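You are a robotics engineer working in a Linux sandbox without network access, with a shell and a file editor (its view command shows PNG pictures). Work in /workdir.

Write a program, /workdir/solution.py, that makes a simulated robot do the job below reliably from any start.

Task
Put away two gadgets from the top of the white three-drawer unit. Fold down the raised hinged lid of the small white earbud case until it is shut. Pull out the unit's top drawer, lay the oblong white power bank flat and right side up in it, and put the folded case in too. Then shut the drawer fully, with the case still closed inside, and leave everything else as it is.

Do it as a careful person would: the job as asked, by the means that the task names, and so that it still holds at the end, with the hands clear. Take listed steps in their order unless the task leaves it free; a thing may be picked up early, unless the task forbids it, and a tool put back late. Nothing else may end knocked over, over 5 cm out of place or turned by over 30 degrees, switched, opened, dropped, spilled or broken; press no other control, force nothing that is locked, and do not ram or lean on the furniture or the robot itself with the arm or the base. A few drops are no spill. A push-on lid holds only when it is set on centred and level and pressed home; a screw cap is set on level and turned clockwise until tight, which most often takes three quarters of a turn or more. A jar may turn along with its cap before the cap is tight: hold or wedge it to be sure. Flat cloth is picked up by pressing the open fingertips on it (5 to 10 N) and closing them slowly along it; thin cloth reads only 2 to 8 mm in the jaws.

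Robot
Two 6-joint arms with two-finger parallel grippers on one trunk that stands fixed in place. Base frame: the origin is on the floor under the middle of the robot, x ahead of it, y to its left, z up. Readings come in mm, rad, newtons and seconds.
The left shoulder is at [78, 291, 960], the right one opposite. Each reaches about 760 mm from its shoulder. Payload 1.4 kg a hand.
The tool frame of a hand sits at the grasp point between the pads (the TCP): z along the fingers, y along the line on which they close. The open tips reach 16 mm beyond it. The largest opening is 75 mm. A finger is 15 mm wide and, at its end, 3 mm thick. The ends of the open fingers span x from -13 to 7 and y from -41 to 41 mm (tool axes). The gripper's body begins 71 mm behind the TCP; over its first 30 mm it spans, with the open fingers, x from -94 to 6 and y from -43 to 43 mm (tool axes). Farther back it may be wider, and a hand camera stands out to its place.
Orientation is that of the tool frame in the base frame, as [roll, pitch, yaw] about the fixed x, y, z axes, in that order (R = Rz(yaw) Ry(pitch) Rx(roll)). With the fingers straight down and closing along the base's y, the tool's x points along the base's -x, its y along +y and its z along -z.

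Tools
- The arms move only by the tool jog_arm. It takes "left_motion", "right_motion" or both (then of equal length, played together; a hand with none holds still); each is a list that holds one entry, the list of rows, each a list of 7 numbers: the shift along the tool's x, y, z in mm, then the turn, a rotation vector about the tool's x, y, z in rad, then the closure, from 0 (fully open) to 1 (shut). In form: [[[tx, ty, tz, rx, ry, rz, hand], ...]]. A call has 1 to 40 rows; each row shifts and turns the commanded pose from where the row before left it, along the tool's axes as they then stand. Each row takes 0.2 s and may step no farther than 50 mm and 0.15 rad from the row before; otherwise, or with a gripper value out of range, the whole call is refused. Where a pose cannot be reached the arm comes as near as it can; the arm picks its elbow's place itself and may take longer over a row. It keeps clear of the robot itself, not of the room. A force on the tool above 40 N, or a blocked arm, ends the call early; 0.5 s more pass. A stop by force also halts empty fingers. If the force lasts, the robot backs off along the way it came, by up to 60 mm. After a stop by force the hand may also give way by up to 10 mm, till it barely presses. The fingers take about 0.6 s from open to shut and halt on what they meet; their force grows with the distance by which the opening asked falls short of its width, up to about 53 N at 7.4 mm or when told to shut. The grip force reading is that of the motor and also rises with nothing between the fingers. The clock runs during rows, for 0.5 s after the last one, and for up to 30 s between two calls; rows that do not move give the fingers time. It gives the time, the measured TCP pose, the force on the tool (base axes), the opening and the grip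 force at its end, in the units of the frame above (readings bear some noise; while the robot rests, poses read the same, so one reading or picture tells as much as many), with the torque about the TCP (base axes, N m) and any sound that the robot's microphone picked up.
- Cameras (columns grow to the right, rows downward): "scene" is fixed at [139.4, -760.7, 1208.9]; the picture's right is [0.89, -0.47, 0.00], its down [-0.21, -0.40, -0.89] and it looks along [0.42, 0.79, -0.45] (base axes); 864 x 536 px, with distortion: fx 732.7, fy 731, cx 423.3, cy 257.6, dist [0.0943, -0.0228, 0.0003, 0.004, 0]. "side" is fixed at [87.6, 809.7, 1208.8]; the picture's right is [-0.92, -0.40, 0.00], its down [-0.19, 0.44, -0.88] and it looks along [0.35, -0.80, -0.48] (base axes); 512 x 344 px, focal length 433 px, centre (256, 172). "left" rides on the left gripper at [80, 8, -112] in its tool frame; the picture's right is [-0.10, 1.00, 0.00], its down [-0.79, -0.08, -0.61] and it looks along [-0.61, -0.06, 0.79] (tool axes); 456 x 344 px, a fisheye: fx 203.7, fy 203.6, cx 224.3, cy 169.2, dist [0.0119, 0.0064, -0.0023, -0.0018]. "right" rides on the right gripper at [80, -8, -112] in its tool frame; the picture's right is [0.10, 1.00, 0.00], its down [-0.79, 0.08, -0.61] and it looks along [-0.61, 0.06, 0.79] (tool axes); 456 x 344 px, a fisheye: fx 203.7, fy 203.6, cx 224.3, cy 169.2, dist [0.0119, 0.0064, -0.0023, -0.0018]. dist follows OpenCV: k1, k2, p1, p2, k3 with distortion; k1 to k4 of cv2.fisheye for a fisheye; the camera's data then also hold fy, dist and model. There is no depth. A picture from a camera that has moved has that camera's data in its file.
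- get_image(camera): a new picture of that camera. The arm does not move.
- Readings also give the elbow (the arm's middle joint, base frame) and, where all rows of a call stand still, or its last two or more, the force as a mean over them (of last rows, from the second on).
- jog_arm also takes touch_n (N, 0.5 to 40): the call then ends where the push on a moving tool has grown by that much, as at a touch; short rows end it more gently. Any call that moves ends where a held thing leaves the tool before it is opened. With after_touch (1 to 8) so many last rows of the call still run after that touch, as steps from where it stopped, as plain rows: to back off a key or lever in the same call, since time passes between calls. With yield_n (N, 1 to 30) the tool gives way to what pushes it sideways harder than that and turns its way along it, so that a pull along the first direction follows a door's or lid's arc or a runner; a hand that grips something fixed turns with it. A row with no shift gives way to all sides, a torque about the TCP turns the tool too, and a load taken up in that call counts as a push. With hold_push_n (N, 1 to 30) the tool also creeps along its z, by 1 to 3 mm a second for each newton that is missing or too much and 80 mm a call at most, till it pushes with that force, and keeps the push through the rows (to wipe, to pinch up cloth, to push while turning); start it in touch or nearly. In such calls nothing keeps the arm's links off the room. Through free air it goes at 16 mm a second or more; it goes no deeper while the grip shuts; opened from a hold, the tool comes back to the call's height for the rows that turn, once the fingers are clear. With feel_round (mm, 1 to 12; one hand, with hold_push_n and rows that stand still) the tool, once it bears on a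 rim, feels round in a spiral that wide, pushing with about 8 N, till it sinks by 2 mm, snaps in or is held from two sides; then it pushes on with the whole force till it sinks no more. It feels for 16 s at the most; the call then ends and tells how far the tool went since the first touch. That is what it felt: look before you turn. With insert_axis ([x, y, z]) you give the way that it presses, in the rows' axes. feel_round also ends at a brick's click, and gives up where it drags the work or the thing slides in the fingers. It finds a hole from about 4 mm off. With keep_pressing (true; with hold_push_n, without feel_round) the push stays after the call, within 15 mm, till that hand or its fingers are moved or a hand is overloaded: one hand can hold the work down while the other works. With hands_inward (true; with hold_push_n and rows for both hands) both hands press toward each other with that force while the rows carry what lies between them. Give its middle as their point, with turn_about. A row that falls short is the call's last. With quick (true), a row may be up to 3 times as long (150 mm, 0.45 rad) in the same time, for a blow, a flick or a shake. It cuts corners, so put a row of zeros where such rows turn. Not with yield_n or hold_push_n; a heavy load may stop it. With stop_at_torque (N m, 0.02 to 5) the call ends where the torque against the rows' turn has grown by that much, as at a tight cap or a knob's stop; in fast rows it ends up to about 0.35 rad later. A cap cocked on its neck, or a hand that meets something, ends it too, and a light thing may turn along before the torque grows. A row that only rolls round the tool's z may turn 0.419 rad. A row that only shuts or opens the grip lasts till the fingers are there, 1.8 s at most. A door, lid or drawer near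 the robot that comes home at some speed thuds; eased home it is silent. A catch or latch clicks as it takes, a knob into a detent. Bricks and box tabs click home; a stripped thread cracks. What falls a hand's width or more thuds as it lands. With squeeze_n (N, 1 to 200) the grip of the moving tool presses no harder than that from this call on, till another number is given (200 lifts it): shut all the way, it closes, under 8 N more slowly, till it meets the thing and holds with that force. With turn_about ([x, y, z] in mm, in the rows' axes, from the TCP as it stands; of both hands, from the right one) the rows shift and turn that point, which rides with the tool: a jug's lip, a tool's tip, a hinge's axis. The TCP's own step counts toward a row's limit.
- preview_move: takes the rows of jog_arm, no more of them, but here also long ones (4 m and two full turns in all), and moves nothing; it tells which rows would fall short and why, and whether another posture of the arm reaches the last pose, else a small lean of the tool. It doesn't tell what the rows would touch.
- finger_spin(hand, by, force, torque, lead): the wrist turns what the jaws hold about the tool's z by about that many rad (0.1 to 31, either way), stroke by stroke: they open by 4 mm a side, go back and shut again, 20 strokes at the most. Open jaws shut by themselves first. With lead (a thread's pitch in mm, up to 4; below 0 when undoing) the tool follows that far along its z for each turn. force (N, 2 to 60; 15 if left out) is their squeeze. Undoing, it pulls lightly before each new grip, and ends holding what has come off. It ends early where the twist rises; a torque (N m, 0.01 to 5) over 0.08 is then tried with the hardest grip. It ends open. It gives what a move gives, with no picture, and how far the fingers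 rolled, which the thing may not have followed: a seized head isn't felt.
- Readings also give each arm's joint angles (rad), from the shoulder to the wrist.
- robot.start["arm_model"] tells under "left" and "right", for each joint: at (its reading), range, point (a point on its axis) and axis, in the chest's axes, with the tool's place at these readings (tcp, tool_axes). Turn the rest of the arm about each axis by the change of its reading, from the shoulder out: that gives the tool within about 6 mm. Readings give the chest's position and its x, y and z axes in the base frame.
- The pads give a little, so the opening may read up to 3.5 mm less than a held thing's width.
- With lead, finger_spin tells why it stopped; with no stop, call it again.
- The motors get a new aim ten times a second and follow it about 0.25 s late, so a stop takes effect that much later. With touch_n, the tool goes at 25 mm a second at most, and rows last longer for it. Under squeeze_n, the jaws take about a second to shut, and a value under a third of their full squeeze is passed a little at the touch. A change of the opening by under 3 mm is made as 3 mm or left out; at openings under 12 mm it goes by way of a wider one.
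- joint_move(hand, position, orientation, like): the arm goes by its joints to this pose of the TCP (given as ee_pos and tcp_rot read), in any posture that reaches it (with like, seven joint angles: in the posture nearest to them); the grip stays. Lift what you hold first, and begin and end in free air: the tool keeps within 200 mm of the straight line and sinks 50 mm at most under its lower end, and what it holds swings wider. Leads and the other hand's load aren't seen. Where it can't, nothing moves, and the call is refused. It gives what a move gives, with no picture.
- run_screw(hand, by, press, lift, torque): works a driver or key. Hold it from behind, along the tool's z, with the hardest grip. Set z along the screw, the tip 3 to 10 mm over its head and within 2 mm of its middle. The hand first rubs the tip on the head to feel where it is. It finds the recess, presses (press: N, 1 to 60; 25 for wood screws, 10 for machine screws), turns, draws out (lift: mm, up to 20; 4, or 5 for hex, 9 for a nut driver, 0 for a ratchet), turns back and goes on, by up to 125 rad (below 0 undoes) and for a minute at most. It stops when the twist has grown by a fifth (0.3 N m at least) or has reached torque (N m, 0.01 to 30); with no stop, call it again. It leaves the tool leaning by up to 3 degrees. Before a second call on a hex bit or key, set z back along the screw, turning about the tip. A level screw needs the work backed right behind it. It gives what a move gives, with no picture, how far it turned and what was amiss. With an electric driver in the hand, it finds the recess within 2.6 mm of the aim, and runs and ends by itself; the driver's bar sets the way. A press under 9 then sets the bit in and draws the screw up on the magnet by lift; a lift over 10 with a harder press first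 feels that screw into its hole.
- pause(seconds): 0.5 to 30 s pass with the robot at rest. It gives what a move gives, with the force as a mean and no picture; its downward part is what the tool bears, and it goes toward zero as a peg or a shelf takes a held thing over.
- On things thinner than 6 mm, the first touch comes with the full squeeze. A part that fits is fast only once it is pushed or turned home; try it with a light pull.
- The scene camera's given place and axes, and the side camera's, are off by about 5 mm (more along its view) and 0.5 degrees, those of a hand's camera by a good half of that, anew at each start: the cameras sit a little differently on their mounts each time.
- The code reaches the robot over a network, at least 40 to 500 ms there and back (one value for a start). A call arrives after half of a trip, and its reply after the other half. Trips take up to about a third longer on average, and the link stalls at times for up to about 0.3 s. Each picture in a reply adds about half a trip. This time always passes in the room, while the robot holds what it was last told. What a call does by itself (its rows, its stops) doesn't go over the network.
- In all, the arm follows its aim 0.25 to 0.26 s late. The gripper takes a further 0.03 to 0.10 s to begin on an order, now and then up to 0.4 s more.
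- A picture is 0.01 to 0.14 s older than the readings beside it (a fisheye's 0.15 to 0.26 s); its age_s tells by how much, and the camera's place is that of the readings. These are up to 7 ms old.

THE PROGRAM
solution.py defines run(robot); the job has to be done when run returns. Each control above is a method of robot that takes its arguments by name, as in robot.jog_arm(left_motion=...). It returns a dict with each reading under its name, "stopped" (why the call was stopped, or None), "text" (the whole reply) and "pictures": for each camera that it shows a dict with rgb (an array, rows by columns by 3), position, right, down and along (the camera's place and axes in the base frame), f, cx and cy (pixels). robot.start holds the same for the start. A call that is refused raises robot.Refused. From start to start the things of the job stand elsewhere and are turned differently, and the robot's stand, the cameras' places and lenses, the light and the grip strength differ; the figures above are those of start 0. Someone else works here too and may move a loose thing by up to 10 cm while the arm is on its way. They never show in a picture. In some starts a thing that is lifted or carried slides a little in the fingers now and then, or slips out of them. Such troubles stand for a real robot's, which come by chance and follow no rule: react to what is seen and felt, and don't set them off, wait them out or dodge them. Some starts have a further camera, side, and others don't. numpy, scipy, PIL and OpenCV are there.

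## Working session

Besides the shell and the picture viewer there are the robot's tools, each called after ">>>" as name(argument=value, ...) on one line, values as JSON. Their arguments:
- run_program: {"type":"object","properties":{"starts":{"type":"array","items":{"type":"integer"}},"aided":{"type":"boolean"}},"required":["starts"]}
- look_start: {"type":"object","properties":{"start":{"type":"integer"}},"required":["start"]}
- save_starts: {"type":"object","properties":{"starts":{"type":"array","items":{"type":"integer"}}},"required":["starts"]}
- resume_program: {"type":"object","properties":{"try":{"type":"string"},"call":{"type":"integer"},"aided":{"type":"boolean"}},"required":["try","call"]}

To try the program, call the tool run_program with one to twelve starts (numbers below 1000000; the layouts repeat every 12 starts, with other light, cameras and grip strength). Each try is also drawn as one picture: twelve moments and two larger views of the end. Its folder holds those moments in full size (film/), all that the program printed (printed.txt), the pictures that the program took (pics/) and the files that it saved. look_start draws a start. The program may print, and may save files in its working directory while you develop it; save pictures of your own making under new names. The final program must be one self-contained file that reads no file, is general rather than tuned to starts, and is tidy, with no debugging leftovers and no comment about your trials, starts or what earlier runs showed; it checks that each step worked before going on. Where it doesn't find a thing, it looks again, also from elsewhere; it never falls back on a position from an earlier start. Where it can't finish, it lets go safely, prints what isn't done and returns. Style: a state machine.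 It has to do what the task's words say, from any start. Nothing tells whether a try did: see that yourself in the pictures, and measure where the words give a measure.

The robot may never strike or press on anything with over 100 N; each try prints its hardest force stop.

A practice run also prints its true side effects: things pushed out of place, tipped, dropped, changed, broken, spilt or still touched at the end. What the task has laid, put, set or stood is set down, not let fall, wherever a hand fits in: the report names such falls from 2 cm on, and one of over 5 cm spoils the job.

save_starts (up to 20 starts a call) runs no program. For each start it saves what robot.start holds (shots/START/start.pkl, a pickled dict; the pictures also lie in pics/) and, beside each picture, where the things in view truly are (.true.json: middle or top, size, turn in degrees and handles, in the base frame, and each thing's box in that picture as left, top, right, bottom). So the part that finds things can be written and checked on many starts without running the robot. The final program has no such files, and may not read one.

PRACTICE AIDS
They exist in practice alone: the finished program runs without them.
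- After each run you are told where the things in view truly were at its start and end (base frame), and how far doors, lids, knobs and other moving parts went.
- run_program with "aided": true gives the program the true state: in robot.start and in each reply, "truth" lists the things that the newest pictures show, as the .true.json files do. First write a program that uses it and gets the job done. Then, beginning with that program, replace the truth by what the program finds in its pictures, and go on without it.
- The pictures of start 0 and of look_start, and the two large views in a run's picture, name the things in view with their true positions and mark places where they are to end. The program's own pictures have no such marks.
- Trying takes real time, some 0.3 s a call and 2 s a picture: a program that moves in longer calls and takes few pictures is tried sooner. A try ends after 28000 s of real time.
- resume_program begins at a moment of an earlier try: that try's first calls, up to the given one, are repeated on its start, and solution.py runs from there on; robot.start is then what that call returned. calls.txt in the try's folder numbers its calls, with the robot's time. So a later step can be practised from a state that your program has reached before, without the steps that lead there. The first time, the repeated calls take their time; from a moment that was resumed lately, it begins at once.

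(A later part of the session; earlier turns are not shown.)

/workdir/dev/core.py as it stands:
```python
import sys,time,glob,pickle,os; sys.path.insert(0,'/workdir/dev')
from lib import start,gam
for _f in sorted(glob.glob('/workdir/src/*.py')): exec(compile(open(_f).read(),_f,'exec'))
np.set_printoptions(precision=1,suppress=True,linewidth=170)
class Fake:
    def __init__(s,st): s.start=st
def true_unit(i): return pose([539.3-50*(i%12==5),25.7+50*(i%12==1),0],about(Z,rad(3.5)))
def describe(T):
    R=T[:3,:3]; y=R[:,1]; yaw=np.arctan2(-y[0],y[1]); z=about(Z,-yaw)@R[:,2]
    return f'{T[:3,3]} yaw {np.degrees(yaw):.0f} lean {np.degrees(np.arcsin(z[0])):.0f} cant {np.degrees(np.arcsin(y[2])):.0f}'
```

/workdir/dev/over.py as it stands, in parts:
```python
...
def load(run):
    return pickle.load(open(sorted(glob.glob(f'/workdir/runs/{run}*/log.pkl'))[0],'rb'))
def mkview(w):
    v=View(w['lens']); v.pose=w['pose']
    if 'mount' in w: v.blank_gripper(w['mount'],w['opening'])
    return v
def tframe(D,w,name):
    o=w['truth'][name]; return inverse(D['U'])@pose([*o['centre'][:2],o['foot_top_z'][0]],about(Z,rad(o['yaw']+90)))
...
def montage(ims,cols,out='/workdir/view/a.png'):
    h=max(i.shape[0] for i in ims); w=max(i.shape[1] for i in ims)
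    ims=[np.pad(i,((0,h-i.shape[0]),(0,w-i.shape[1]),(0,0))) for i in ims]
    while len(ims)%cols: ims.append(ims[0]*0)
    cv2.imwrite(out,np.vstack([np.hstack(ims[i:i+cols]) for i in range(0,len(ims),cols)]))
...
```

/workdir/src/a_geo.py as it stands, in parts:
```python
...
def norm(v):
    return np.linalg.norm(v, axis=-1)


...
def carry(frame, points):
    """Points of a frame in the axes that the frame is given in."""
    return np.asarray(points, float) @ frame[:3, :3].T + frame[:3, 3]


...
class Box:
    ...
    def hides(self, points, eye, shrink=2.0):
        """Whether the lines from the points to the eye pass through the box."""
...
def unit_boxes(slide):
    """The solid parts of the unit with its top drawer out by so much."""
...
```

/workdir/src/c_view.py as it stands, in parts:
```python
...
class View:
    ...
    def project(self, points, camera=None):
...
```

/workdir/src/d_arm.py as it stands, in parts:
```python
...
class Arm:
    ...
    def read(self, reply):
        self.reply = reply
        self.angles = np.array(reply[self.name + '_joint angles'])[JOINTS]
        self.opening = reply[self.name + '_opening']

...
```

```bash
cd /workdir; for s in 2 5 6; do echo "== $s"; grep -vE '^\s*$' runs/007_start$s/printed.txt | cut -c1-200 | grep -E 'truth|look#|PICK|plan' | head -48; done
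```

```text
== 2
 look#4 right share 0.73 n 240 d [1.6 1.2 2.6] [-0.8 -2.8 -4. ] slide 11.8 true 12.0 | ([600.0, 80.0, 707.0], -90.0, 0) ([590.0, -40.0, 709.0], -90.0, 0)
   truth power bank [ 64.1  50.3 700. ] -4 0 0
   truth earbud case [ 46.8 -68.9 700. ] -4 0 100
plan right [ 92.6 -71.7 777.4] yaw -4 lean 50 cant 0 [ 92.6 -71.7 777.4] yaw -4 lean 50 cant 0
 look#9 right share 0.70 n 48 d [-1.4 -1.6 -2.1] [ 0.2  0.3 -0.5] slide 11.8 true 12.0 | ([600.0, 80.0, 707.0], -90.0, 0) ([590.0, -40.0, 709.0], -90.0, 0)
   truth earbud case [ 46.8 -68.9 700. ] -4 0 100
 look#13 right share 0.57 n 66 d [-1.7 -1.7  0.6] [ 0.1  0.  -0.2] slide 11.8 true 12.0 | ([600.0, 80.0, 707.0], -90.0, 0) ([590.0, -40.0, 709.0], -90.0, 0)
   truth earbud case [ 46.8 -68.9 700. ] -4 0 100
 look#21 right share 0.62 n 75 d [ 0.7 -1.   0.4] [ 0.2  0.  -0.2] slide 11.9 true 12.0 | ([600.0, 80.0, 707.0], -90.0, 0) ([588.0, -40.0, 709.0], -89.0, 0)
   truth earbud case [ 44.8 -68.8 700. ] -2 0 0
 look#25 right share 0.79 n 223 d [0.7 0.7 0.4] [-0.  -0.4  0.3] slide 11.8 true 12.0 | ([600.0, 80.0, 707.0], -90.0, 0) ([588.0, -40.0, 709.0], -89.0, 0)
   truth power bank [ 64.1  50.3 700. ] -4 0 0
   truth earbud case [ 44.8 -68.8 700. ] -2 0 0
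plan left [-47.4  10.  584.6] yaw -90 lean 0 cant 20 [-255.6   10.   584.6] yaw -90 lean -10 cant 15
 look#31 left share 0.77 n 235 d [ 1.1 -8.2  4.5] [-0.4 -3.3 -1. ] slide 11.5 true 12.0 | ([600.0, 80.0, 707.0], -90.0, 0) ([588.0, -40.0, 709.0], -89.0, 0)
 look#35 left share 0.60 n 139 d [-0.7  5.   0.8] [0.1 0.  0. ] slide 11.7 true 12.0 | ([600.0, 80.0, 707.0], -90.0, 0) ([588.0, -40.0, 709.0], -89.0, 0)
 look#39 left share 0.60 n 131 d [-1.9 -2.  -0.2] [ 0.1 -0.2  0.2] slide 11.8 true 12.0 | ([600.0, 80.0, 707.0], -90.0, 0) ([588.0, -40.0, 709.0], -89.0, 0)
 look#51 left share 0.73 n 63 d [ 1.3  1.3 -1.2] [-0.2  0.2 -0.3] slide 216.7 true 214.8 | ([600.0, 80.0, 707.0], -90.0, 0) ([588.0, -40.0, 709.0], -89.0, 0)
 look#55 left share 0.65 n 70 d [-1.4 -1.6  1.9] [ 0.2 -0.   0.5] slide 214.0 true 214.8 | ([600.0, 80.0, 707.0], -90.0, 0) ([588.0, -40.0, 709.0], -89.0, 0)
   truth power bank [ 64.1  50.3 700. ] -4 0 0
   truth earbud case [ 44.8 -68.8 700. ] -2 0 0
plan left [-2.2  6.9 17.8] yaw -72 lean 40 cant 0 [-109.2  -23.1  481.8] yaw -72 lean 40 cant 0
 look#60 left share 0.73 n 74 d [-1.3 -0.7 -0.3] [-0.4  0.  -0.3] slide 214.3 true 214.8 | ([600.0, 80.0, 707.0], -90.0, 0) ([588.0, -40.0, 709.0], -89.0, 0)
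   truth power bank [ 64.1  50.3 700. ] -4 0 0
 look#64 left share 0.76 n 63 d [-0.5  0.4  0.4] [-0.2 -0.   0.2] slide 214.5 true 214.8 | ([600.0, 80.0, 707.0], -90.0, 0) ([588.0, -40.0, 709.0], -89.0, 0)
   truth power bank [ 64.1  50.3 700. ] -4 0 0
 look#69 left share 0.59 n 62 d [-0.5 -0.1 -0.8] [ 0.1  0.1 -0.1] slide 214.6 true 214.8 | ([594.0, 81.0, 711.0], -74.0, 2) ([588.0, -40.0, 709.0], -89.0, 0)
 look#72 left share 0.47 n 73 d [ 3.6  0.3 -0.3] [-0.1 -0.  -0.1] slide 214.8 true 214.8 | ([435.0, -4.0, 704.0], -70.0, 1) ([588.0, -40.0, 709.0], -89.0, 0)
 look#75 left share 0.00 n 8 d [0. 0. 0.] [ 0. -0.  0.] slide 214.8 true 214.8 | ([434.0, -6.0, 492.0], -70.0, 1) ([588.0, -40.0, 709.0], -89.0, 0)
 look#84 left share 0.00 n 10 d [0. 0. 0.] [-0.  0. -0.] slide 214.8 true 214.8 | ([443.0, -13.0, 471.0], -70.0, 0) ([588.0, -40.0, 709.0], -89.0, 0)
   truth power bank [-98.3 -33.  464. ] 16 0 0
 look#88 left share 0.74 n 80 d [-0.8 -2.7  0.3] [ 0.4 -0.1  0.4] slide 214.1 true 214.8 | ([443.0, -13.0, 471.0], -70.0, 0) ([588.0, -40.0, 709.0], -89.0, 0)
   truth power bank [-98.3 -33.  464. ] 16 0 0
   truth earbud case [ 44.8 -68.8 700. ] -2 0 0
plan right [-7.2  0.  17.8] yaw -0 lean 40 cant 0 [-85.7  23.7 481.8] yaw 60 lean 40 cant 0
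 look#94 right share 0.82 n 73 d [-1.4  0.3 -1.4] [ 0.   0.2 -0.3] slide 214.1 true 214.8 | ([443.0, -13.0, 471.0], -70.0, 0) ([588.0, -40.0, 709.0], -89.0, 0)
   truth earbud case [ 44.8 -68.8 700. ] -2 0 0
 look#98 right share 0.61 n 83 d [-1.3  0.3  0.2] [-0.2  0.1 -0.2] slide 214.1 true 214.8 | ([443.0, -13.0, 471.0], -70.0, 0) ([603.0, -117.0, 709.0], -87.0, 0)
   truth earbud case [  55.  -146.6  700. ] -1 0 0
PICK: the earbud case is not where it was
 look#102 right share 0.63 n 83 d [0.7 0.3 0.7] [ 0. -0. -0.] slide 214.1 true 214.8 | ([443.0, -13.0, 471.0], -70.0, 0) ([603.0, -117.0, 709.0], -87.0, 0)
 look#106 right share 0.71 n 96 d [-0.5 -0.6 -0.4] [-0.  -0.1  0.3] slide 213.6 true 214.8 | ([443.0, -13.0, 471.0], -70.0, 0) ([603.0, -117.0, 709.0], -87.0, 0)
   truth power bank [-98.3 -33.  464. ] 16 0 0
   truth earbud case [  55.  -146.6  700. ] -1 0 0
plan right [-7.2  0.  17.8] yaw -0 lean 40 cant 0 [-85.4  23.7 481.8] yaw 60 lean 40 cant 0
 look#111 right share 0.68 n 91 d [-0.9  2.3  0.1] [-0.2 -0.  -0.1] slide 213.6 true 214.8 | ([443.0, -13.0, 471.0], -70.0, 0) ([603.0, -117.0, 709.0], -87.0, 0)
   truth earbud case [  55.  -146.6  700. ] -1 0 0
 look#115 right share 0.74 n 59 d [ 0.6 -0.6  0.3] [0.1 0.1 0. ] slide 213.6 true 214.8 | ([443.0, -13.0, 471.0], -70.0, 0) ([603.0, -117.0, 709.0], -87.0, 0)
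== 5
 look#4 right share 0.81 n 219 d [-1.6 -0.8  1.1] [1.8 0.2 0.2] slide 12.1 true 12.0 | ([550.0, 80.0, 707.0], -90.0, 0) ([540.0, -40.0, 709.0], -90.0, 0)
   truth power bank [ 64.1  50.3 700. ] -4 0 0
   truth earbud case [ 46.8 -68.9 700. ] -4 0 100
plan right [ 94.2 -71.8 776.4] yaw -4 lean 35 cant 0 [ 94.2 -71.8 776.4] yaw -4 lean 35 cant 0
 look#9 right share 0.74 n 44 d [-0.8  3.8 -1.5] [-0.3  0.4 -0.1] slide 12.1 true 12.0 | ([550.0, 80.0, 707.0], -90.0, 0) ([540.0, -40.0, 709.0], -90.0, 0)
   truth earbud case [ 46.8 -68.9 700. ] -4 0 100
 look#13 right share 0.77 n 41 d [-0.4  0.2 -1. ] [ 0.1  0.1 -0.1] slide 12.1 true 12.0 | ([550.0, 80.0, 707.0], -90.0, 0) ([540.0, -40.0, 709.0], -90.0, 0)
   truth earbud case [ 46.8 -68.9 700. ] -4 0 100
 look#19 right share 0.81 n 95 d [-0.1 -1.8  0.5] [ 0.2 -0.   0.3] slide 12.6 true 12.0 | ([550.0, 80.0, 707.0], -90.0, 0) ([538.0, -39.0, 709.0], -90.0, 0)
   truth earbud case [ 44.8 -67.8 700. ] -4 0 0
 look#23 right share 0.77 n 209 d [ 0.   0.2 -0.2] [-0.2 -0.2  0.1] slide 12.2 true 12.0 | ([550.0, 80.0, 707.0], -90.0, 0) ([538.0, -39.0, 709.0], -90.0, 0)
   truth power bank [ 64.1  50.3 700. ] -4 0 0
   truth earbud case [ 44.8 -67.8 700. ] -4 0 0
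plan left [-47.8  10.  584.6] yaw -90 lean -5 cant 20 [-195.6   10.   584.6] yaw -90 lean -5 cant 15
 look#29 left share 0.81 n 205 d [-3.   6.6  2.7] [-0.6  0.5 -0.3] slide 12.3 true 12.0 | ([550.0, 80.0, 707.0], -90.0, 0) ([538.0, -39.0, 709.0], -90.0, 0)
 look#33 left share 0.67 n 144 d [-0.5  1.9 -1.9] [ 0.2 -0.3  0.1] slide 12.1 true 12.0 | ([550.0, 80.0, 707.0], -90.0, 0) ([538.0, -39.0, 709.0], -90.0, 0)
 look#37 left share 0.62 n 136 d [-1.1 -1.3 -0.6] [-0.  -0.   0.1] slide 12.6 true 12.0 | ([550.0, 80.0, 707.0], -90.0, 0) ([538.0, -39.0, 709.0], -90.0, 0)
 look#49 left share 0.80 n 83 d [ 1.   1.  -0.2] [-0.   0.2 -0.2] slide 154.8 true 153.2 | ([550.0, 80.0, 707.0], -90.0, 0) ([538.0, -39.0, 709.0], -90.0, 0)
 look#53 left share 0.88 n 125 d [-1.6  0.1  1.3] [0.  0.1 0.3] slide 153.6 true 153.2 | ([550.0, 80.0, 707.0], -90.0, 0) ([538.0, -39.0, 709.0], -90.0, 0)
   truth power bank [ 64.1  50.3 700. ] -4 0 0
   truth earbud case [ 44.8 -67.8 700. ] -4 0 0
plan left [ 0.   5.9 18.4] yaw -90 lean 35 cant 0 [-78.3 -84.3 482.4] yaw -75 lean 35 cant 0
 look#58 left share 0.81 n 83 d [-0.1 -1.   0.8] [-0.1  0.1 -0.4] slide 153.6 true 153.2 | ([550.0, 80.0, 707.0], -90.0, 0) ([538.0, -39.0, 709.0], -90.0, 0)
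   truth power bank [ 64.1  50.3 700. ] -4 0 0
 look#62 left share 0.82 n 54 d [0.9 0.2 0.7] [-0.2 -0.   0.2] slide 153.7 true 153.2 | ([550.0, 80.0, 707.0], -90.0, 0) ([538.0, -39.0, 709.0], -90.0, 0)
   truth power bank [ 64.1  50.3 700. ] -4 0 0
 look#67 left share 0.75 n 53 d [-0.6  0.5 -1.6] [ 0.1  0.1 -0.1] slide 153.6 true 153.2 | ([551.0, 81.0, 719.0], -90.0, 1) ([538.0, -39.0, 709.0], -90.0, 0)
 look#70 left share 0.45 n 55 d [ 0.7  0.2 -0.7] [ 0.  0. -0.] slide 153.9 true 153.2 | ([416.0, -62.0, 712.0], -72.0, 2) ([536.0, -51.0, 709.0], -76.0, 0)
 look#75 left share 0.25 n 4 d [0. 0. 0.] [-0.  0. -0.] slide 153.9 true 153.2 | ([420.0, -66.0, 493.0], -72.0, 0) ([536.0, -51.0, 709.0], -76.0, 0)
 look#84 left share 0.75 n 4 d [0. 0. 0.] [-0.  0.  0.] slide 153.9 true 155.5 | ([421.0, -70.0, 471.0], -72.0, 0) ([536.0, -51.0, 709.0], -76.0, 0)
   truth power bank [-73.9 -91.6 464. ] 15 0 0
 look#88 left share 0.83 n 121 d [ 1.5 -1.  -0.2] [0.3 0.  0.2] slide 155.4 true 157.0 | ([420.0, -70.0, 471.0], -72.0, 0) ([536.0, -51.0, 709.0], -76.0, 0)
   truth power bank [-74.8 -91.5 464. ] 15 0 0
   truth earbud case [ 42.1 -79.6 700. ] 10 0 0
PICK: no arm can take the earbud case to the drawer
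 look#94 left share 0.85 n 121 d [0.7 0.8 0.2] [-0.1 -0.  -0.2] slide 156.1 true 157.0 | ([420.0, -70.0, 471.0], -72.0, 0) ([536.0, -51.0, 709.0], -76.0, 0)
 look#96 left share 0.81 n 122 d [0.  0.1 0.2] [-0.  0. -0.] slide 156.3 true 157.0 | ([420.0, -70.0, 471.0], -72.0, 0) ([536.0, -51.0, 709.0], -76.0, 0)
   truth power bank [-74.8 -91.5 464. ] 15 0 0
   truth earbud case [ 42.1 -79.6 700. ] 10 0 0
PICK: no arm can take the earbud case to the drawer
 look#102 left share 0.78 n 121 d [0.1 0.3 0.3] [-0.1 -0.1 -0.1] slide 156.7 true 157.0 | ([420.0, -70.0, 471.0], -72.0, 0) ([536.0, -51.0, 709.0], -76.0, 0)
 look#104 left share 0.83 n 122 d [0.  0.1 0.2] [-0. -0. -0.] slide 156.7 true 157.0 | ([420.0, -70.0, 471.0], -72.0, 0) ([536.0, -51.0, 709.0], -76.0, 0)
   truth power bank [-74.8 -91.5 464. ] 15 0 0
   truth earbud case [ 42.1 -79.6 700. ] 10 0 0
PICK: no arm can take the earbud case to the drawer
 look#110 left share 0.90 n 122 d [ 0.3 -0.2  0.5] [ 0.  -0.1 -0. ] slide 156.4 true 157.0 | ([420.0, -70.0, 471.0], -72.0, 0) ([536.0, -51.0, 709.0], -76.0, 0)
 look#112 left share 0.90 n 122 d [-0.   0.1  0. ] [-0.  0. -0.] slide 156.5 true 157.0 | ([420.0, -70.0, 471.0], -72.0, 0) ([536.0, -51.0, 709.0], -76.0, 0)
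   truth power bank [-74.8 -91.5 464. ] 15 0 0
== 6
 look#4 right share 0.78 n 235 d [-1.1 -0.4  1.7] [ 0.5 -1.7  0.7] slide 11.9 true 12.0 | ([600.0, 80.0, 707.0], -90.0, 0) ([590.0, -40.0, 709.0], -90.0, 0)
   truth power bank [ 64.1  50.3 700. ] -4 0 0
   truth earbud case [ 46.8 -68.9 700. ] -4 0 100
plan right [ 93.1 -71.7 777.1] yaw -4 lean 45 cant 0 [ 93.1 -71.7 777.1] yaw -4 lean 45 cant 0
 look#9 right share 0.71 n 48 d [-0.7  2.8 -0.7] [-0.4  0.2 -0.3] slide 11.9 true 12.0 | ([600.0, 80.0, 707.0], -90.0, 0) ([590.0, -40.0, 709.0], -90.0, 0)
   truth earbud case [ 46.8 -68.9 700. ] -4 0 100
 look#14 right share 0.60 n 67 d [-2.2 -2.1 -1.9] [ 0.2  0.3 -0.2] slide 11.9 true 12.0 | ([600.0, 80.0, 707.0], -90.0, 0) ([590.0, -40.0, 709.0], -90.0, 0)
   truth earbud case [ 46.8 -68.9 700. ] -4 0 100
 look#20 right share 0.70 n 92 d [-2.2 -1.5 -0.4] [ 0.3 -0.   0.1] slide 12.3 true 12.0 | ([600.0, 80.0, 707.0], -90.0, 0) ([588.0, -40.0, 709.0], -90.0, 0)
   truth earbud case [ 44.8 -68.8 700. ] -4 0 0
 look#24 right share 0.78 n 231 d [ 1.9  0.2 -0.1] [-0.  -0.4  0.2] slide 12.0 true 12.0 | ([600.0, 80.0, 707.0], -90.0, 0) ([588.0, -40.0, 709.0], -90.0, 0)
   truth power bank [ 64.1  50.3 700. ] -4 0 0
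   truth earbud case [ 44.8 -68.8 700. ] -4 0 0
plan left [-47.6  10.  584.6] yaw -90 lean 0 cant 20 [-245.6   10.   584.6] yaw -90 lean -5 cant 15
 look#30 left share 0.87 n 211 d [-2.7 -0.4 -0.1] [-0.4  0.9 -2.5] slide 12.4 true 12.0 | ([600.0, 80.0, 707.0], -90.0, 0) ([588.0, -40.0, 709.0], -90.0, 0)
 look#34 left share 0.68 n 140 d [ 1.1  0.3 -0.1] [-0.1 -0.2 -0.2] slide 11.9 true 12.0 | ([600.0, 80.0, 707.0], -90.0, 0) ([588.0, -40.0, 709.0], -90.0, 0)
 look#38 left share 0.58 n 137 d [-1.2 -2.1 -0.4] [-0.  -0.1  0.1] slide 11.8 true 12.0 | ([600.0, 80.0, 707.0], -90.0, 0) ([588.0, -40.0, 709.0], -90.0, 0)
 look#50 left share 0.88 n 78 d [0.2 1.5 0.4] [ 0.   0.2 -0. ] slide 206.3 true 205.4 | ([600.0, 80.0, 707.0], -90.0, 0) ([588.0, -40.0, 709.0], -90.0, 0)
 look#54 left share 0.84 n 100 d [-1.4 -0.   0.2] [ 0.1 -0.1  0.2] slide 205.1 true 205.4 | ([600.0, 80.0, 707.0], -90.0, 0) ([588.0, -40.0, 709.0], -90.0, 0)
   truth power bank [ 64.1  50.3 700. ] -4 0 0
   truth earbud case [ 44.8 -68.8 700. ] -4 0 0
plan left [-1.5  7.1 17.8] yaw -78 lean 40 cant 0 [-104.   -22.9  481.8] yaw -78 lean 40 cant 0
 look#59 left share 0.78 n 82 d [-0.5 -1.2 -0.8] [ 0.1  0.4 -0.5] slide 205.1 true 205.4 | ([600.0, 80.0, 707.0], -90.0, 0) ([588.0, -40.0, 709.0], -90.0, 0)
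   truth power bank [ 64.1  50.3 700. ] -4 0 0
 look#63 left share 0.88 n 67 d [ 0.6  0.4 -0.4] [-0.1  0.1 -0. ] slide 205.0 true 205.4 | ([601.0, 171.0, 707.0], -89.0, 0) ([588.0, -40.0, 709.0], -90.0, 0)
   truth power bank [ 70.6 141.  700. ] -2 0 0
PICK: the power bank is not where it was
 look#67 left share 0.88 n 67 d [0.2 0.2 0. ] [-0. -0. -0.] slide 205.0 true 205.4 | ([601.0, 171.0, 707.0], -89.0, 0) ([588.0, -40.0, 709.0], -90.0, 0)
 look#71 left share 0.83 n 106 d [-0.3 -0.1 -0.4] [ 0.1 -0.3  0.1] slide 205.0 true 205.4 | ([601.0, 171.0, 707.0], -89.0, 0) ([588.0, -40.0, 709.0], -90.0, 0)
   truth power bank [ 70.6 141.  700. ] -2 0 0
   truth earbud case [ 44.8 -68.8 700. ] -4 0 0
plan left [-1.5  7.1 17.8] yaw -78 lean 40 cant 0 [-104.   -22.9  481.8] yaw -78 lean 40 cant 0
 look#76 left share 0.92 n 98 d [-0.2 -0.3  0.9] [-0.   0.1 -0.1] slide 205.0 true 205.4 | ([601.0, 171.0, 707.0], -89.0, 0) ([588.0, -40.0, 709.0], -90.0, 0)
   truth power bank [ 70.6 141.  700. ] -2 0 0
 look#80 left share 0.85 n 85 d [ 0.1  2.6 -1. ] [-0.1 -0.  -0.1] slide 205.0 true 205.4 | ([601.0, 171.0, 707.0], -89.0, 0) ([588.0, -40.0, 709.0], -90.0, 0)
   truth power bank [ 70.6 141.  700. ] -2 0 0
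 look#85 left share 0.91 n 73 d [-0.1  0.1 -0.8] [0. 0. 0.] slide 205.1 true 205.4 | ([599.0, 172.0, 717.0], -78.0, 1) ([588.0, -40.0, 709.0], -90.0, 0)
 look#88 left share 0.60 n 69 d [ 0.8 -1.7  0.6] [-0.5 -0.3 -0.1] slide 205.1 true 205.4 | ([436.0, -4.0, 713.0], -76.0, 1) ([588.0, -40.0, 709.0], -90.0, 0)
 look#91 left share 0.00 n 5 d [0. 0. 0.] [-0.  0.  0.] slide 205.1 true 205.4 | ([436.0, -5.0, 494.0], -76.0, 1) ([588.0, -40.0, 709.0], -90.0, 0)
 look#100 left share 0.00 n 6 d [0. 0. 0.] [0. 0. 0.] slide 205.1 true 205.4 | ([441.0, -9.0, 471.0], -76.0, 0) ([588.0, -40.0, 709.0], -90.0, 0)
   truth power bank [-100.1  -28.9  464. ] 10 0 0
 look#104 left share 0.83 n 110 d [-0.2 -0.5  1. ] [-0.  -0.2 -0.2] slide 205.0 true 205.4 | ([441.0, -9.0, 471.0], -76.0, 0) ([588.0, -40.0, 709.0], -90.0, 0)
   truth power bank [-100.1  -28.9  464. ] 10 0 0
   truth earbud case [ 44.8 -68.8 700. ] -4 0 0
plan right [-7.2  0.  17.8] yaw -0 lean 40 cant 0 [-104.4   53.   481.8] yaw 75 lean 40 cant 0
 look#110 right share 0.83 n 72 d [-1.7  0.5 -0.9] [-0.1  0.2 -0.2] slide 205.0 true 205.4 | ([441.0, -9.0, 471.0], -76.0, 0) ([588.0, -40.0, 709.0], -90.0, 0)
   truth earbud case [ 44.8 -68.8 700. ] -4 0 0
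 look#114 right share 0.66 n 81 d [-0.1  0.4  0.9] [-0.3  0.1 -0.1] slide 205.0 true 205.4 | ([441.0, -9.0, 471.0], -76.0, 0) ([588.0, -40.0, 709.0], -90.0, 0)
```

```bash
cd /workdir; cat dev/over.py; cat dev/lib.py; cat dev/t_plan.py; cat shots/0/*.true.json | head -c 3000; ls shots/0 shots/0/pics; ls runs/007_start2
```

```text
exec(open('/workdir/dev/core.py').read())
def load(run):
    return pickle.load(open(sorted(glob.glob(f'/workdir/runs/{run}*/log.pkl'))[0],'rb'))
def mkview(w):
    v=View(w['lens']); v.pose=w['pose']
    if 'mount' in w: v.blank_gripper(w['mount'],w['opening'])
    return v
def tframe(D,w,name):
    o=w['truth'][name]; return inverse(D['U'])@pose([*o['centre'][:2],o['foot_top_z'][0]],about(Z,rad(o['yaw']+90)))
def draw(v,models,blocks=(),k=2,crop=True):
    im=cv2.resize(gam(np.ascontiguousarray(v.lens['rgb'][...,::-1])),None,fx=k,fy=k,interpolation=cv2.INTER_CUBIC)
    for M in models:
        px,dk,sh=v.trace(M,blocks)
        if not sh.any(): continue
        px,dk=px[sh],dk[sh]; off,w=v.seek(px,dk,3)
        for p,d,o,ww in zip(px,dk,off,w):
            c=(0,255,0) if ww>.3 and abs(o)<1.1 else (0,200,255) if ww>.3 else (0,0,255)
            cv2.circle(im,tuple(np.round((p+.5)*k-.5).astype(int)),1,c,-1)
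    if v.fisheye: im=im[::-1,::-1][int(50*k):,int(10*k):int(446*k)]
    return np.ascontiguousarray(im)
def montage(ims,cols,out='/workdir/view/a.png'):
    h=max(i.shape[0] for i in ims); w=max(i.shape[1] for i in ims)
    ims=[np.pad(i,((0,h-i.shape[0]),(0,w-i.shape[1]),(0,0))) for i in ims]
    while len(ims)%cols: ims.append(ims[0]*0)
    cv2.imwrite(out,np.vstack([np.hstack(ims[i:i+cols]) for i in range(0,len(ims),cols)]))
if __name__=='__main__':
    D=load(sys.argv[1]); calls=eval(sys.argv[2]); ims=[]
    for w in D['views']:
        if w['call'] in calls:
            v=mkview(w); Ms=[unit_edges(w['slide'])]
            for n,s in(('white power bank',BANK),('earbud case',CASE)):
                Ms.append(placed(outline(-s*(.5,.5,0),s*(.5,.5,1),4,(6,8,2)),tframe(D,w,n)))
            im=draw(v,Ms,unit_boxes(w['slide']),float(sys.argv[4]) if len(sys.argv)>4 else 2); cv2.putText(im,str(w['call']),(5,15),0,.5,(0,255,255)); ims.append(im)
    montage(ims,int(sys.argv[3]) if len(sys.argv)>3 else 2)
import numpy as np, cv2, pickle, json
from scipy.spatial.transform import Rotation as Rot
def project(cam, P, pos=None, R=None):
    if R is None: R=np.array([cam['right'],cam['down'],cam['along']],float).T
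    if pos is None: pos=np.array(cam['position'],float)
    q=(np.atleast_2d(P)-pos)@R
    x,y,z=q[...,0],q[...,1],q[...,2]
    m=cam.get('model'); fy=cam.get('fy',cam['f'])
    if m=='fisheye':
        r=np.hypot(x,y)+1e-9; th=np.arctan2(r,z); k=cam['dist']; t2=th*th
        d=th*(1+t2*(k[0]+t2*(k[1]+t2*(k[2]+t2*k[3]))))
        u,v=x/r*d,y/r*d
    else:
        u,v=x/z,y/z
        if m=='radial':
            k1,k2,p1,p2,k3=cam['dist']; r2=u*u+v*v; s=1+r2*(k1+r2*(k2+r2*k3))
            u,v=u*s+2*p1*u*v+p2*(r2+2*u*u), v*s+p1*(r2+2*v*v)+2*p2*u*v
    return np.stack([cam['f']*u+cam['cx'],fy*v+cam['cy']],-1)
def ray(cam,uv):
    uv=np.atleast_2d(np.array(uv,float)); fy=cam.get('fy',cam['f'])
    K=np.array([[cam['f'],0,cam['cx']],[0,fy,cam['cy']],[0,0,1]])
    m=cam.get('model')
    if m=='fisheye': n=cv2.fisheye.undistortPoints(uv[:,None],K,np.array(cam['dist'],float))[:,0]
    else: n=cv2.undistortPoints(uv[:,None],K,np.array(cam.get('dist',[0,0,0,0,0]),float))[:,0]
    d=np.c_[n,np.ones(len(n))]; R=np.array([cam['right'],cam['down'],cam['along']],float).T
    d=d@R.T
    return d/np.linalg.norm(d,axis=1,keepdims=True)
def start(i): return pickle.load(open(f'/workdir/shots/{i}/start.pkl','rb'))
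def gam(im,g=0.6): return np.clip(255*(im/255.)**g,0,255).astype(np.uint8)
def boxpts(c,s,yaw):
    R=Rot.from_euler('z',yaw,degrees=True).as_matrix()
    g=np.array([[a,b,d] for a in(-.5,.5) for b in(-.5,.5) for d in(-.5,.5)])*s
    return g@R.T+c
exec(open('/workdir/dev/core.py').read())
for i in (0,1,5):
    r=Fake(start(i)); arms=[Arm(r,n) for n in('left','right')]; U=true_unit(i); U0=true_unit(0)
    for a in arms: a.base=inverse(U)
    bank=Gadget('bank',BANK,inverse(U0)@pose([600,80,700])); case=Gadget('case',CASE,inverse(U0)@pose([590,-40,700]),rad(100))
    t=time.time(); a,ax=plan_fold(arms,case,unit_boxes(12)+[bank.box]); S=lid_stroke(case,ax,rad([100,50,0]))
    print(i,'fold',a.name,describe(S[0]),a.solve(S)[1]*10,round(time.time()-t,1)); case.lid=0
    t=time.time(); a,f,l,e=plan_stroke(arms,12,range(230,150,-10)); q,room=a.solve(np.array([f,l]))
    print('  pull',a.name,describe(f),describe(l),e,room*10,a.clearance(q[0],24,unit_boxes(12)).round(),a.clearance(q[1],24,[]).round(),round(time.time()-t,1))
    a,f,l,_=plan_stroke(arms,e,[0]); q,room=a.solve(np.array([f,l])); print('  push',a.name,describe(f),describe(l),room*10,a.clearance(q[1],24,unit_boxes(0)).round())
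    others=[]
    for g,o in((bank,[case.box]),(case,[])):
        t=time.time(); G=rank_grasps(arms,g,unit_boxes(e)+o)
        for c,k in G[:3]: print('  ',g.name,round(c,1),k.arm.name,describe(k.hold),k.arm.solve((g.frame@k.hold)[None])[1]*10)
        k,F=plan_stow(arms,g,e,o+others); q,room=k.arm.solve((F@k.hold)[None])
        print('   lay',k.arm.name,describe(k.hold),F[:3,3],describe(F@k.hold),room*10,k.arm.clearance(q,k.opening,unit_boxes(e)),round(time.time()-t,1)); g.frame=F; others=[g.box]
shots/0:
pics
start.pkl

shots/0/pics:
000_left.json
000_left.png
000_left.true.json
000_right.json
000_right.png
000_right.true.json
000_scene.json
000_scene.png
000_scene.true.json
000_side.json
000_side.png
000_side.true.json
calls.txt
film
film.png
log.pkl
pics
printed.txt
solution.pycat: 'shots/0/*.true.json': No such file or directory
```

```bash
cd /workdir; cat shots/0/pics/000_scene.true.json | head -c 2500; echo; python3 - <<'E'
exec(open('/workdir/dev/over.py').read())
D=load('007_start2')
for w in D['views']: print(w['call'],w['cam'],w['pose'][:3,3],round(w['slide']),w.get('opening'))
E
```

```text
{"time_s": 0.0, "things": [{"name": "earbud case lid", "centre": [619.0, -40.0, 741.0], "handles": [[624.0, -40.0, 763.0]], "moves": "turns", "axis": [0.0, 1.0, 0.0], "pivot": [613.0, -40.0, 718.0], "now": 100.0, "shut_open": [0.0, 100.0], "box": [475, 253, 507, 302]}, {"name": "white unit top drawer", "centre": [625.0, 31.0, 531.0], "handles": [[491.0, 33.0, 585.0]], "moves": "slides", "axis": [-1.0, -0.06, 0.0], "now": 12.0, "shut_open": [0.0, 240.0], "box": [338, 273, 509, 527]}, {"name": "white power bank", "centre": [600.0, 80.0, 707.0], "size": [85.0, 35.0, 14.0], "yaw": -90.0, "tilt": 0, "foot_top_z": [700.0, 714.0], "box": [412, 249, 458, 283]}, {"name": "white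 unit top drawer", "top": [688.0, 35.0, 464.0], "size": [380.0, 280.0], "yaw": -86.0}, {"name": "earbud case", "centre": [590.0, -40.0, 709.0], "size": [60.0, 46.0, 18.0], "yaw": -90.0, "tilt": 0, "foot_top_z": [700.0, 718.0], "box": [446, 285, 496, 321]}, {"name": "microphone arm lower link", "centre": [671.0, -210.0, 990.0], "handles": [[663.0, -211.0, 969.0]], "moves": "turns", "axis": [-0.08, 1.0, 0.0], "pivot": [665.0, -209.0, 785.0], "now": -0.0, "shut_open": [-10.0, 25.0], "box": [597, -26, 689, 285]}]}Traceback (most recent call last):
  File "<stdin>", line 1, in <module>
  File "<string>", line 27, in <module>
IndexError: list index out of range
```

View /workdir/runs/007_start5/film.png

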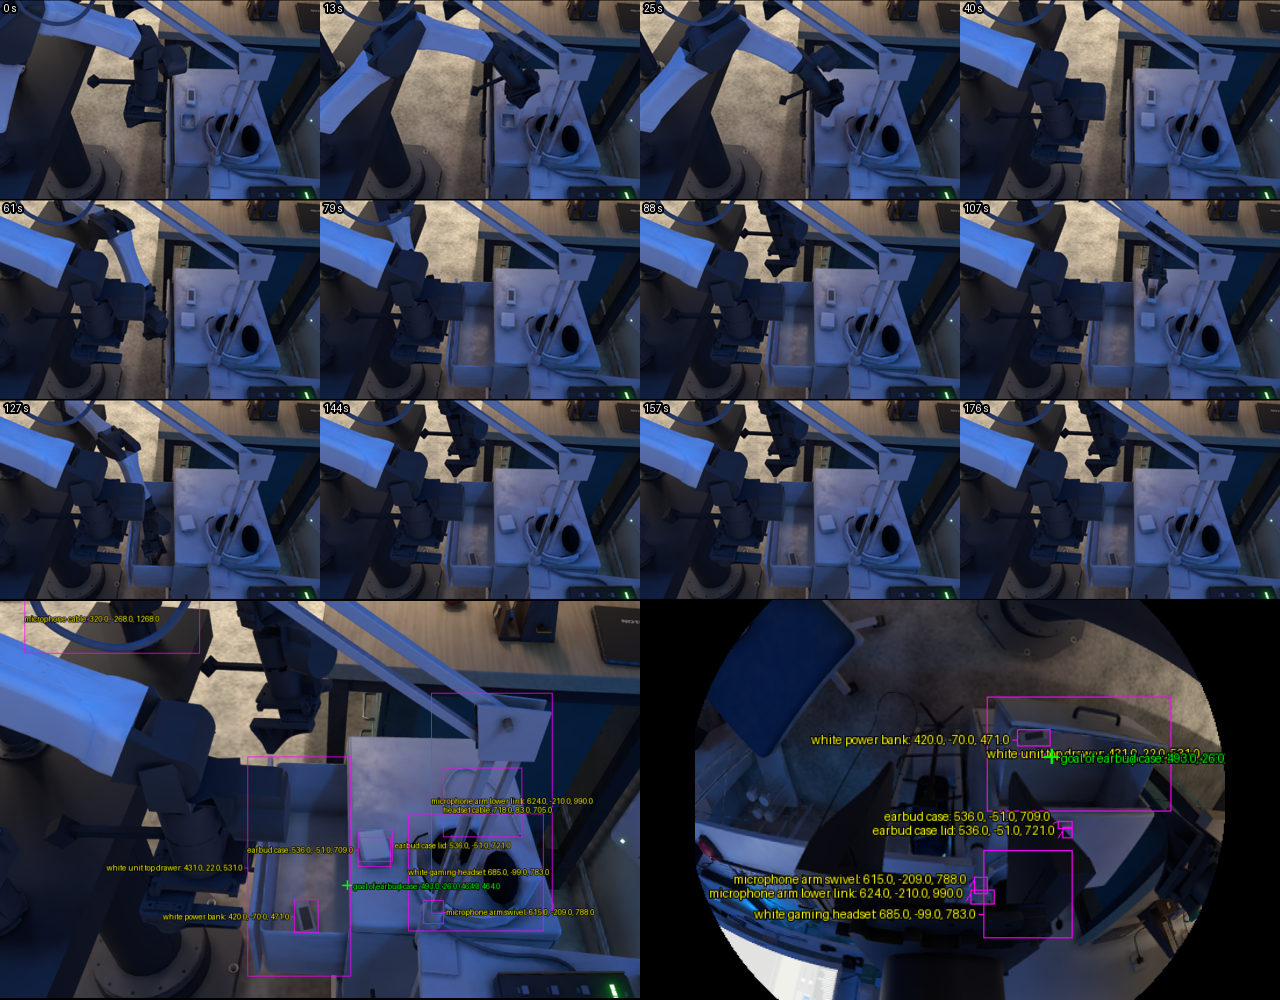

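```bash
cd /workdir; python3 - <<'E'
s=open('dev/over.py').read()
i=s.index("if __name__=='__main__':")
open('dev/vis.py','w').write(s[:i])
open('dev/over.py','w').write("exec(open('/workdir/dev/vis.py').read())\n"+s[i:])
E
cat > dev/crops.py <<'E'
exec(open('/workdir/dev/vis.py').read())
# crops of each gadget in each view of a run
D=load(sys.argv[1]); name={'b':'white power bank','c':'earbud case'}[sys.argv[2]]; ims=[]
for w in D['views']:
    v=mkview(w); F=tframe(D,w,name); c=carry(F,[0,0,12]); p=v.project(c[None])[0]
    if not (10<p[0]<v.grey.shape[1]-10 and 10<p[1]<v.grey.shape[0]-10): continue
    if any(b.hides(c[None],v.eye)[0] for b in unit_boxes(w['slide'])): continue
    r=max(int(75*v.lens['f']/norm(c-v.eye)),20)
    im=cv2.getRectSubPix(np.ascontiguousarray(v.lens['rgb'][...,::-1]),(2*r,2*r),tuple(map(float,p)))
    im=cv2.resize(im,(210,210),interpolation=cv2.INTER_CUBIC).astype(np.float32); im=np.clip(im*235/np.percentile(im,99),0,255).astype(np.uint8)
    if v.fisheye: im=np.ascontiguousarray(im[::-1,::-1])
    cv2.putText(im,f"{w['call']} {w['cam']} {2*r}px",(3,12),0,.4,(0,255,255)); ims.append(im)
montage(ims,7)
E
python3 dev/crops.py 007_start2 c
```

```text
(no output)
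```

View /workdir/view/a.png

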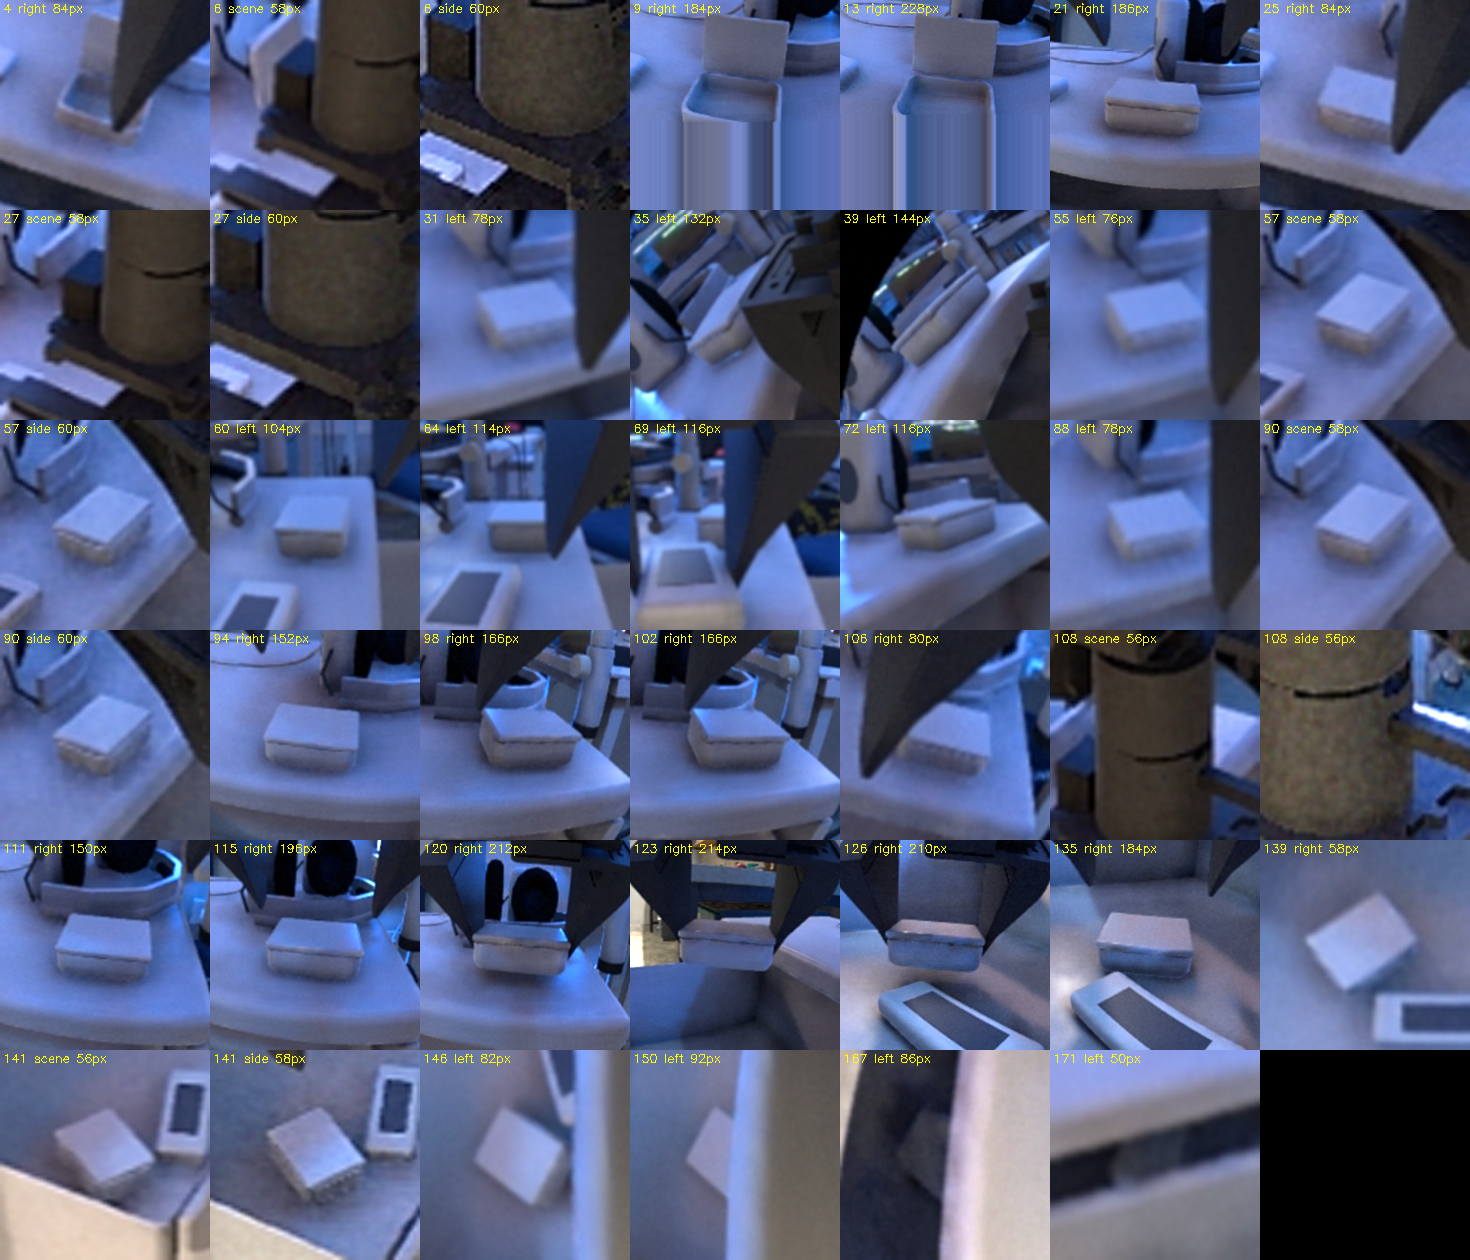

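```bash
cd /workdir; python3 dev/crops.py 007_start6 b
```

```text
(no output)
```

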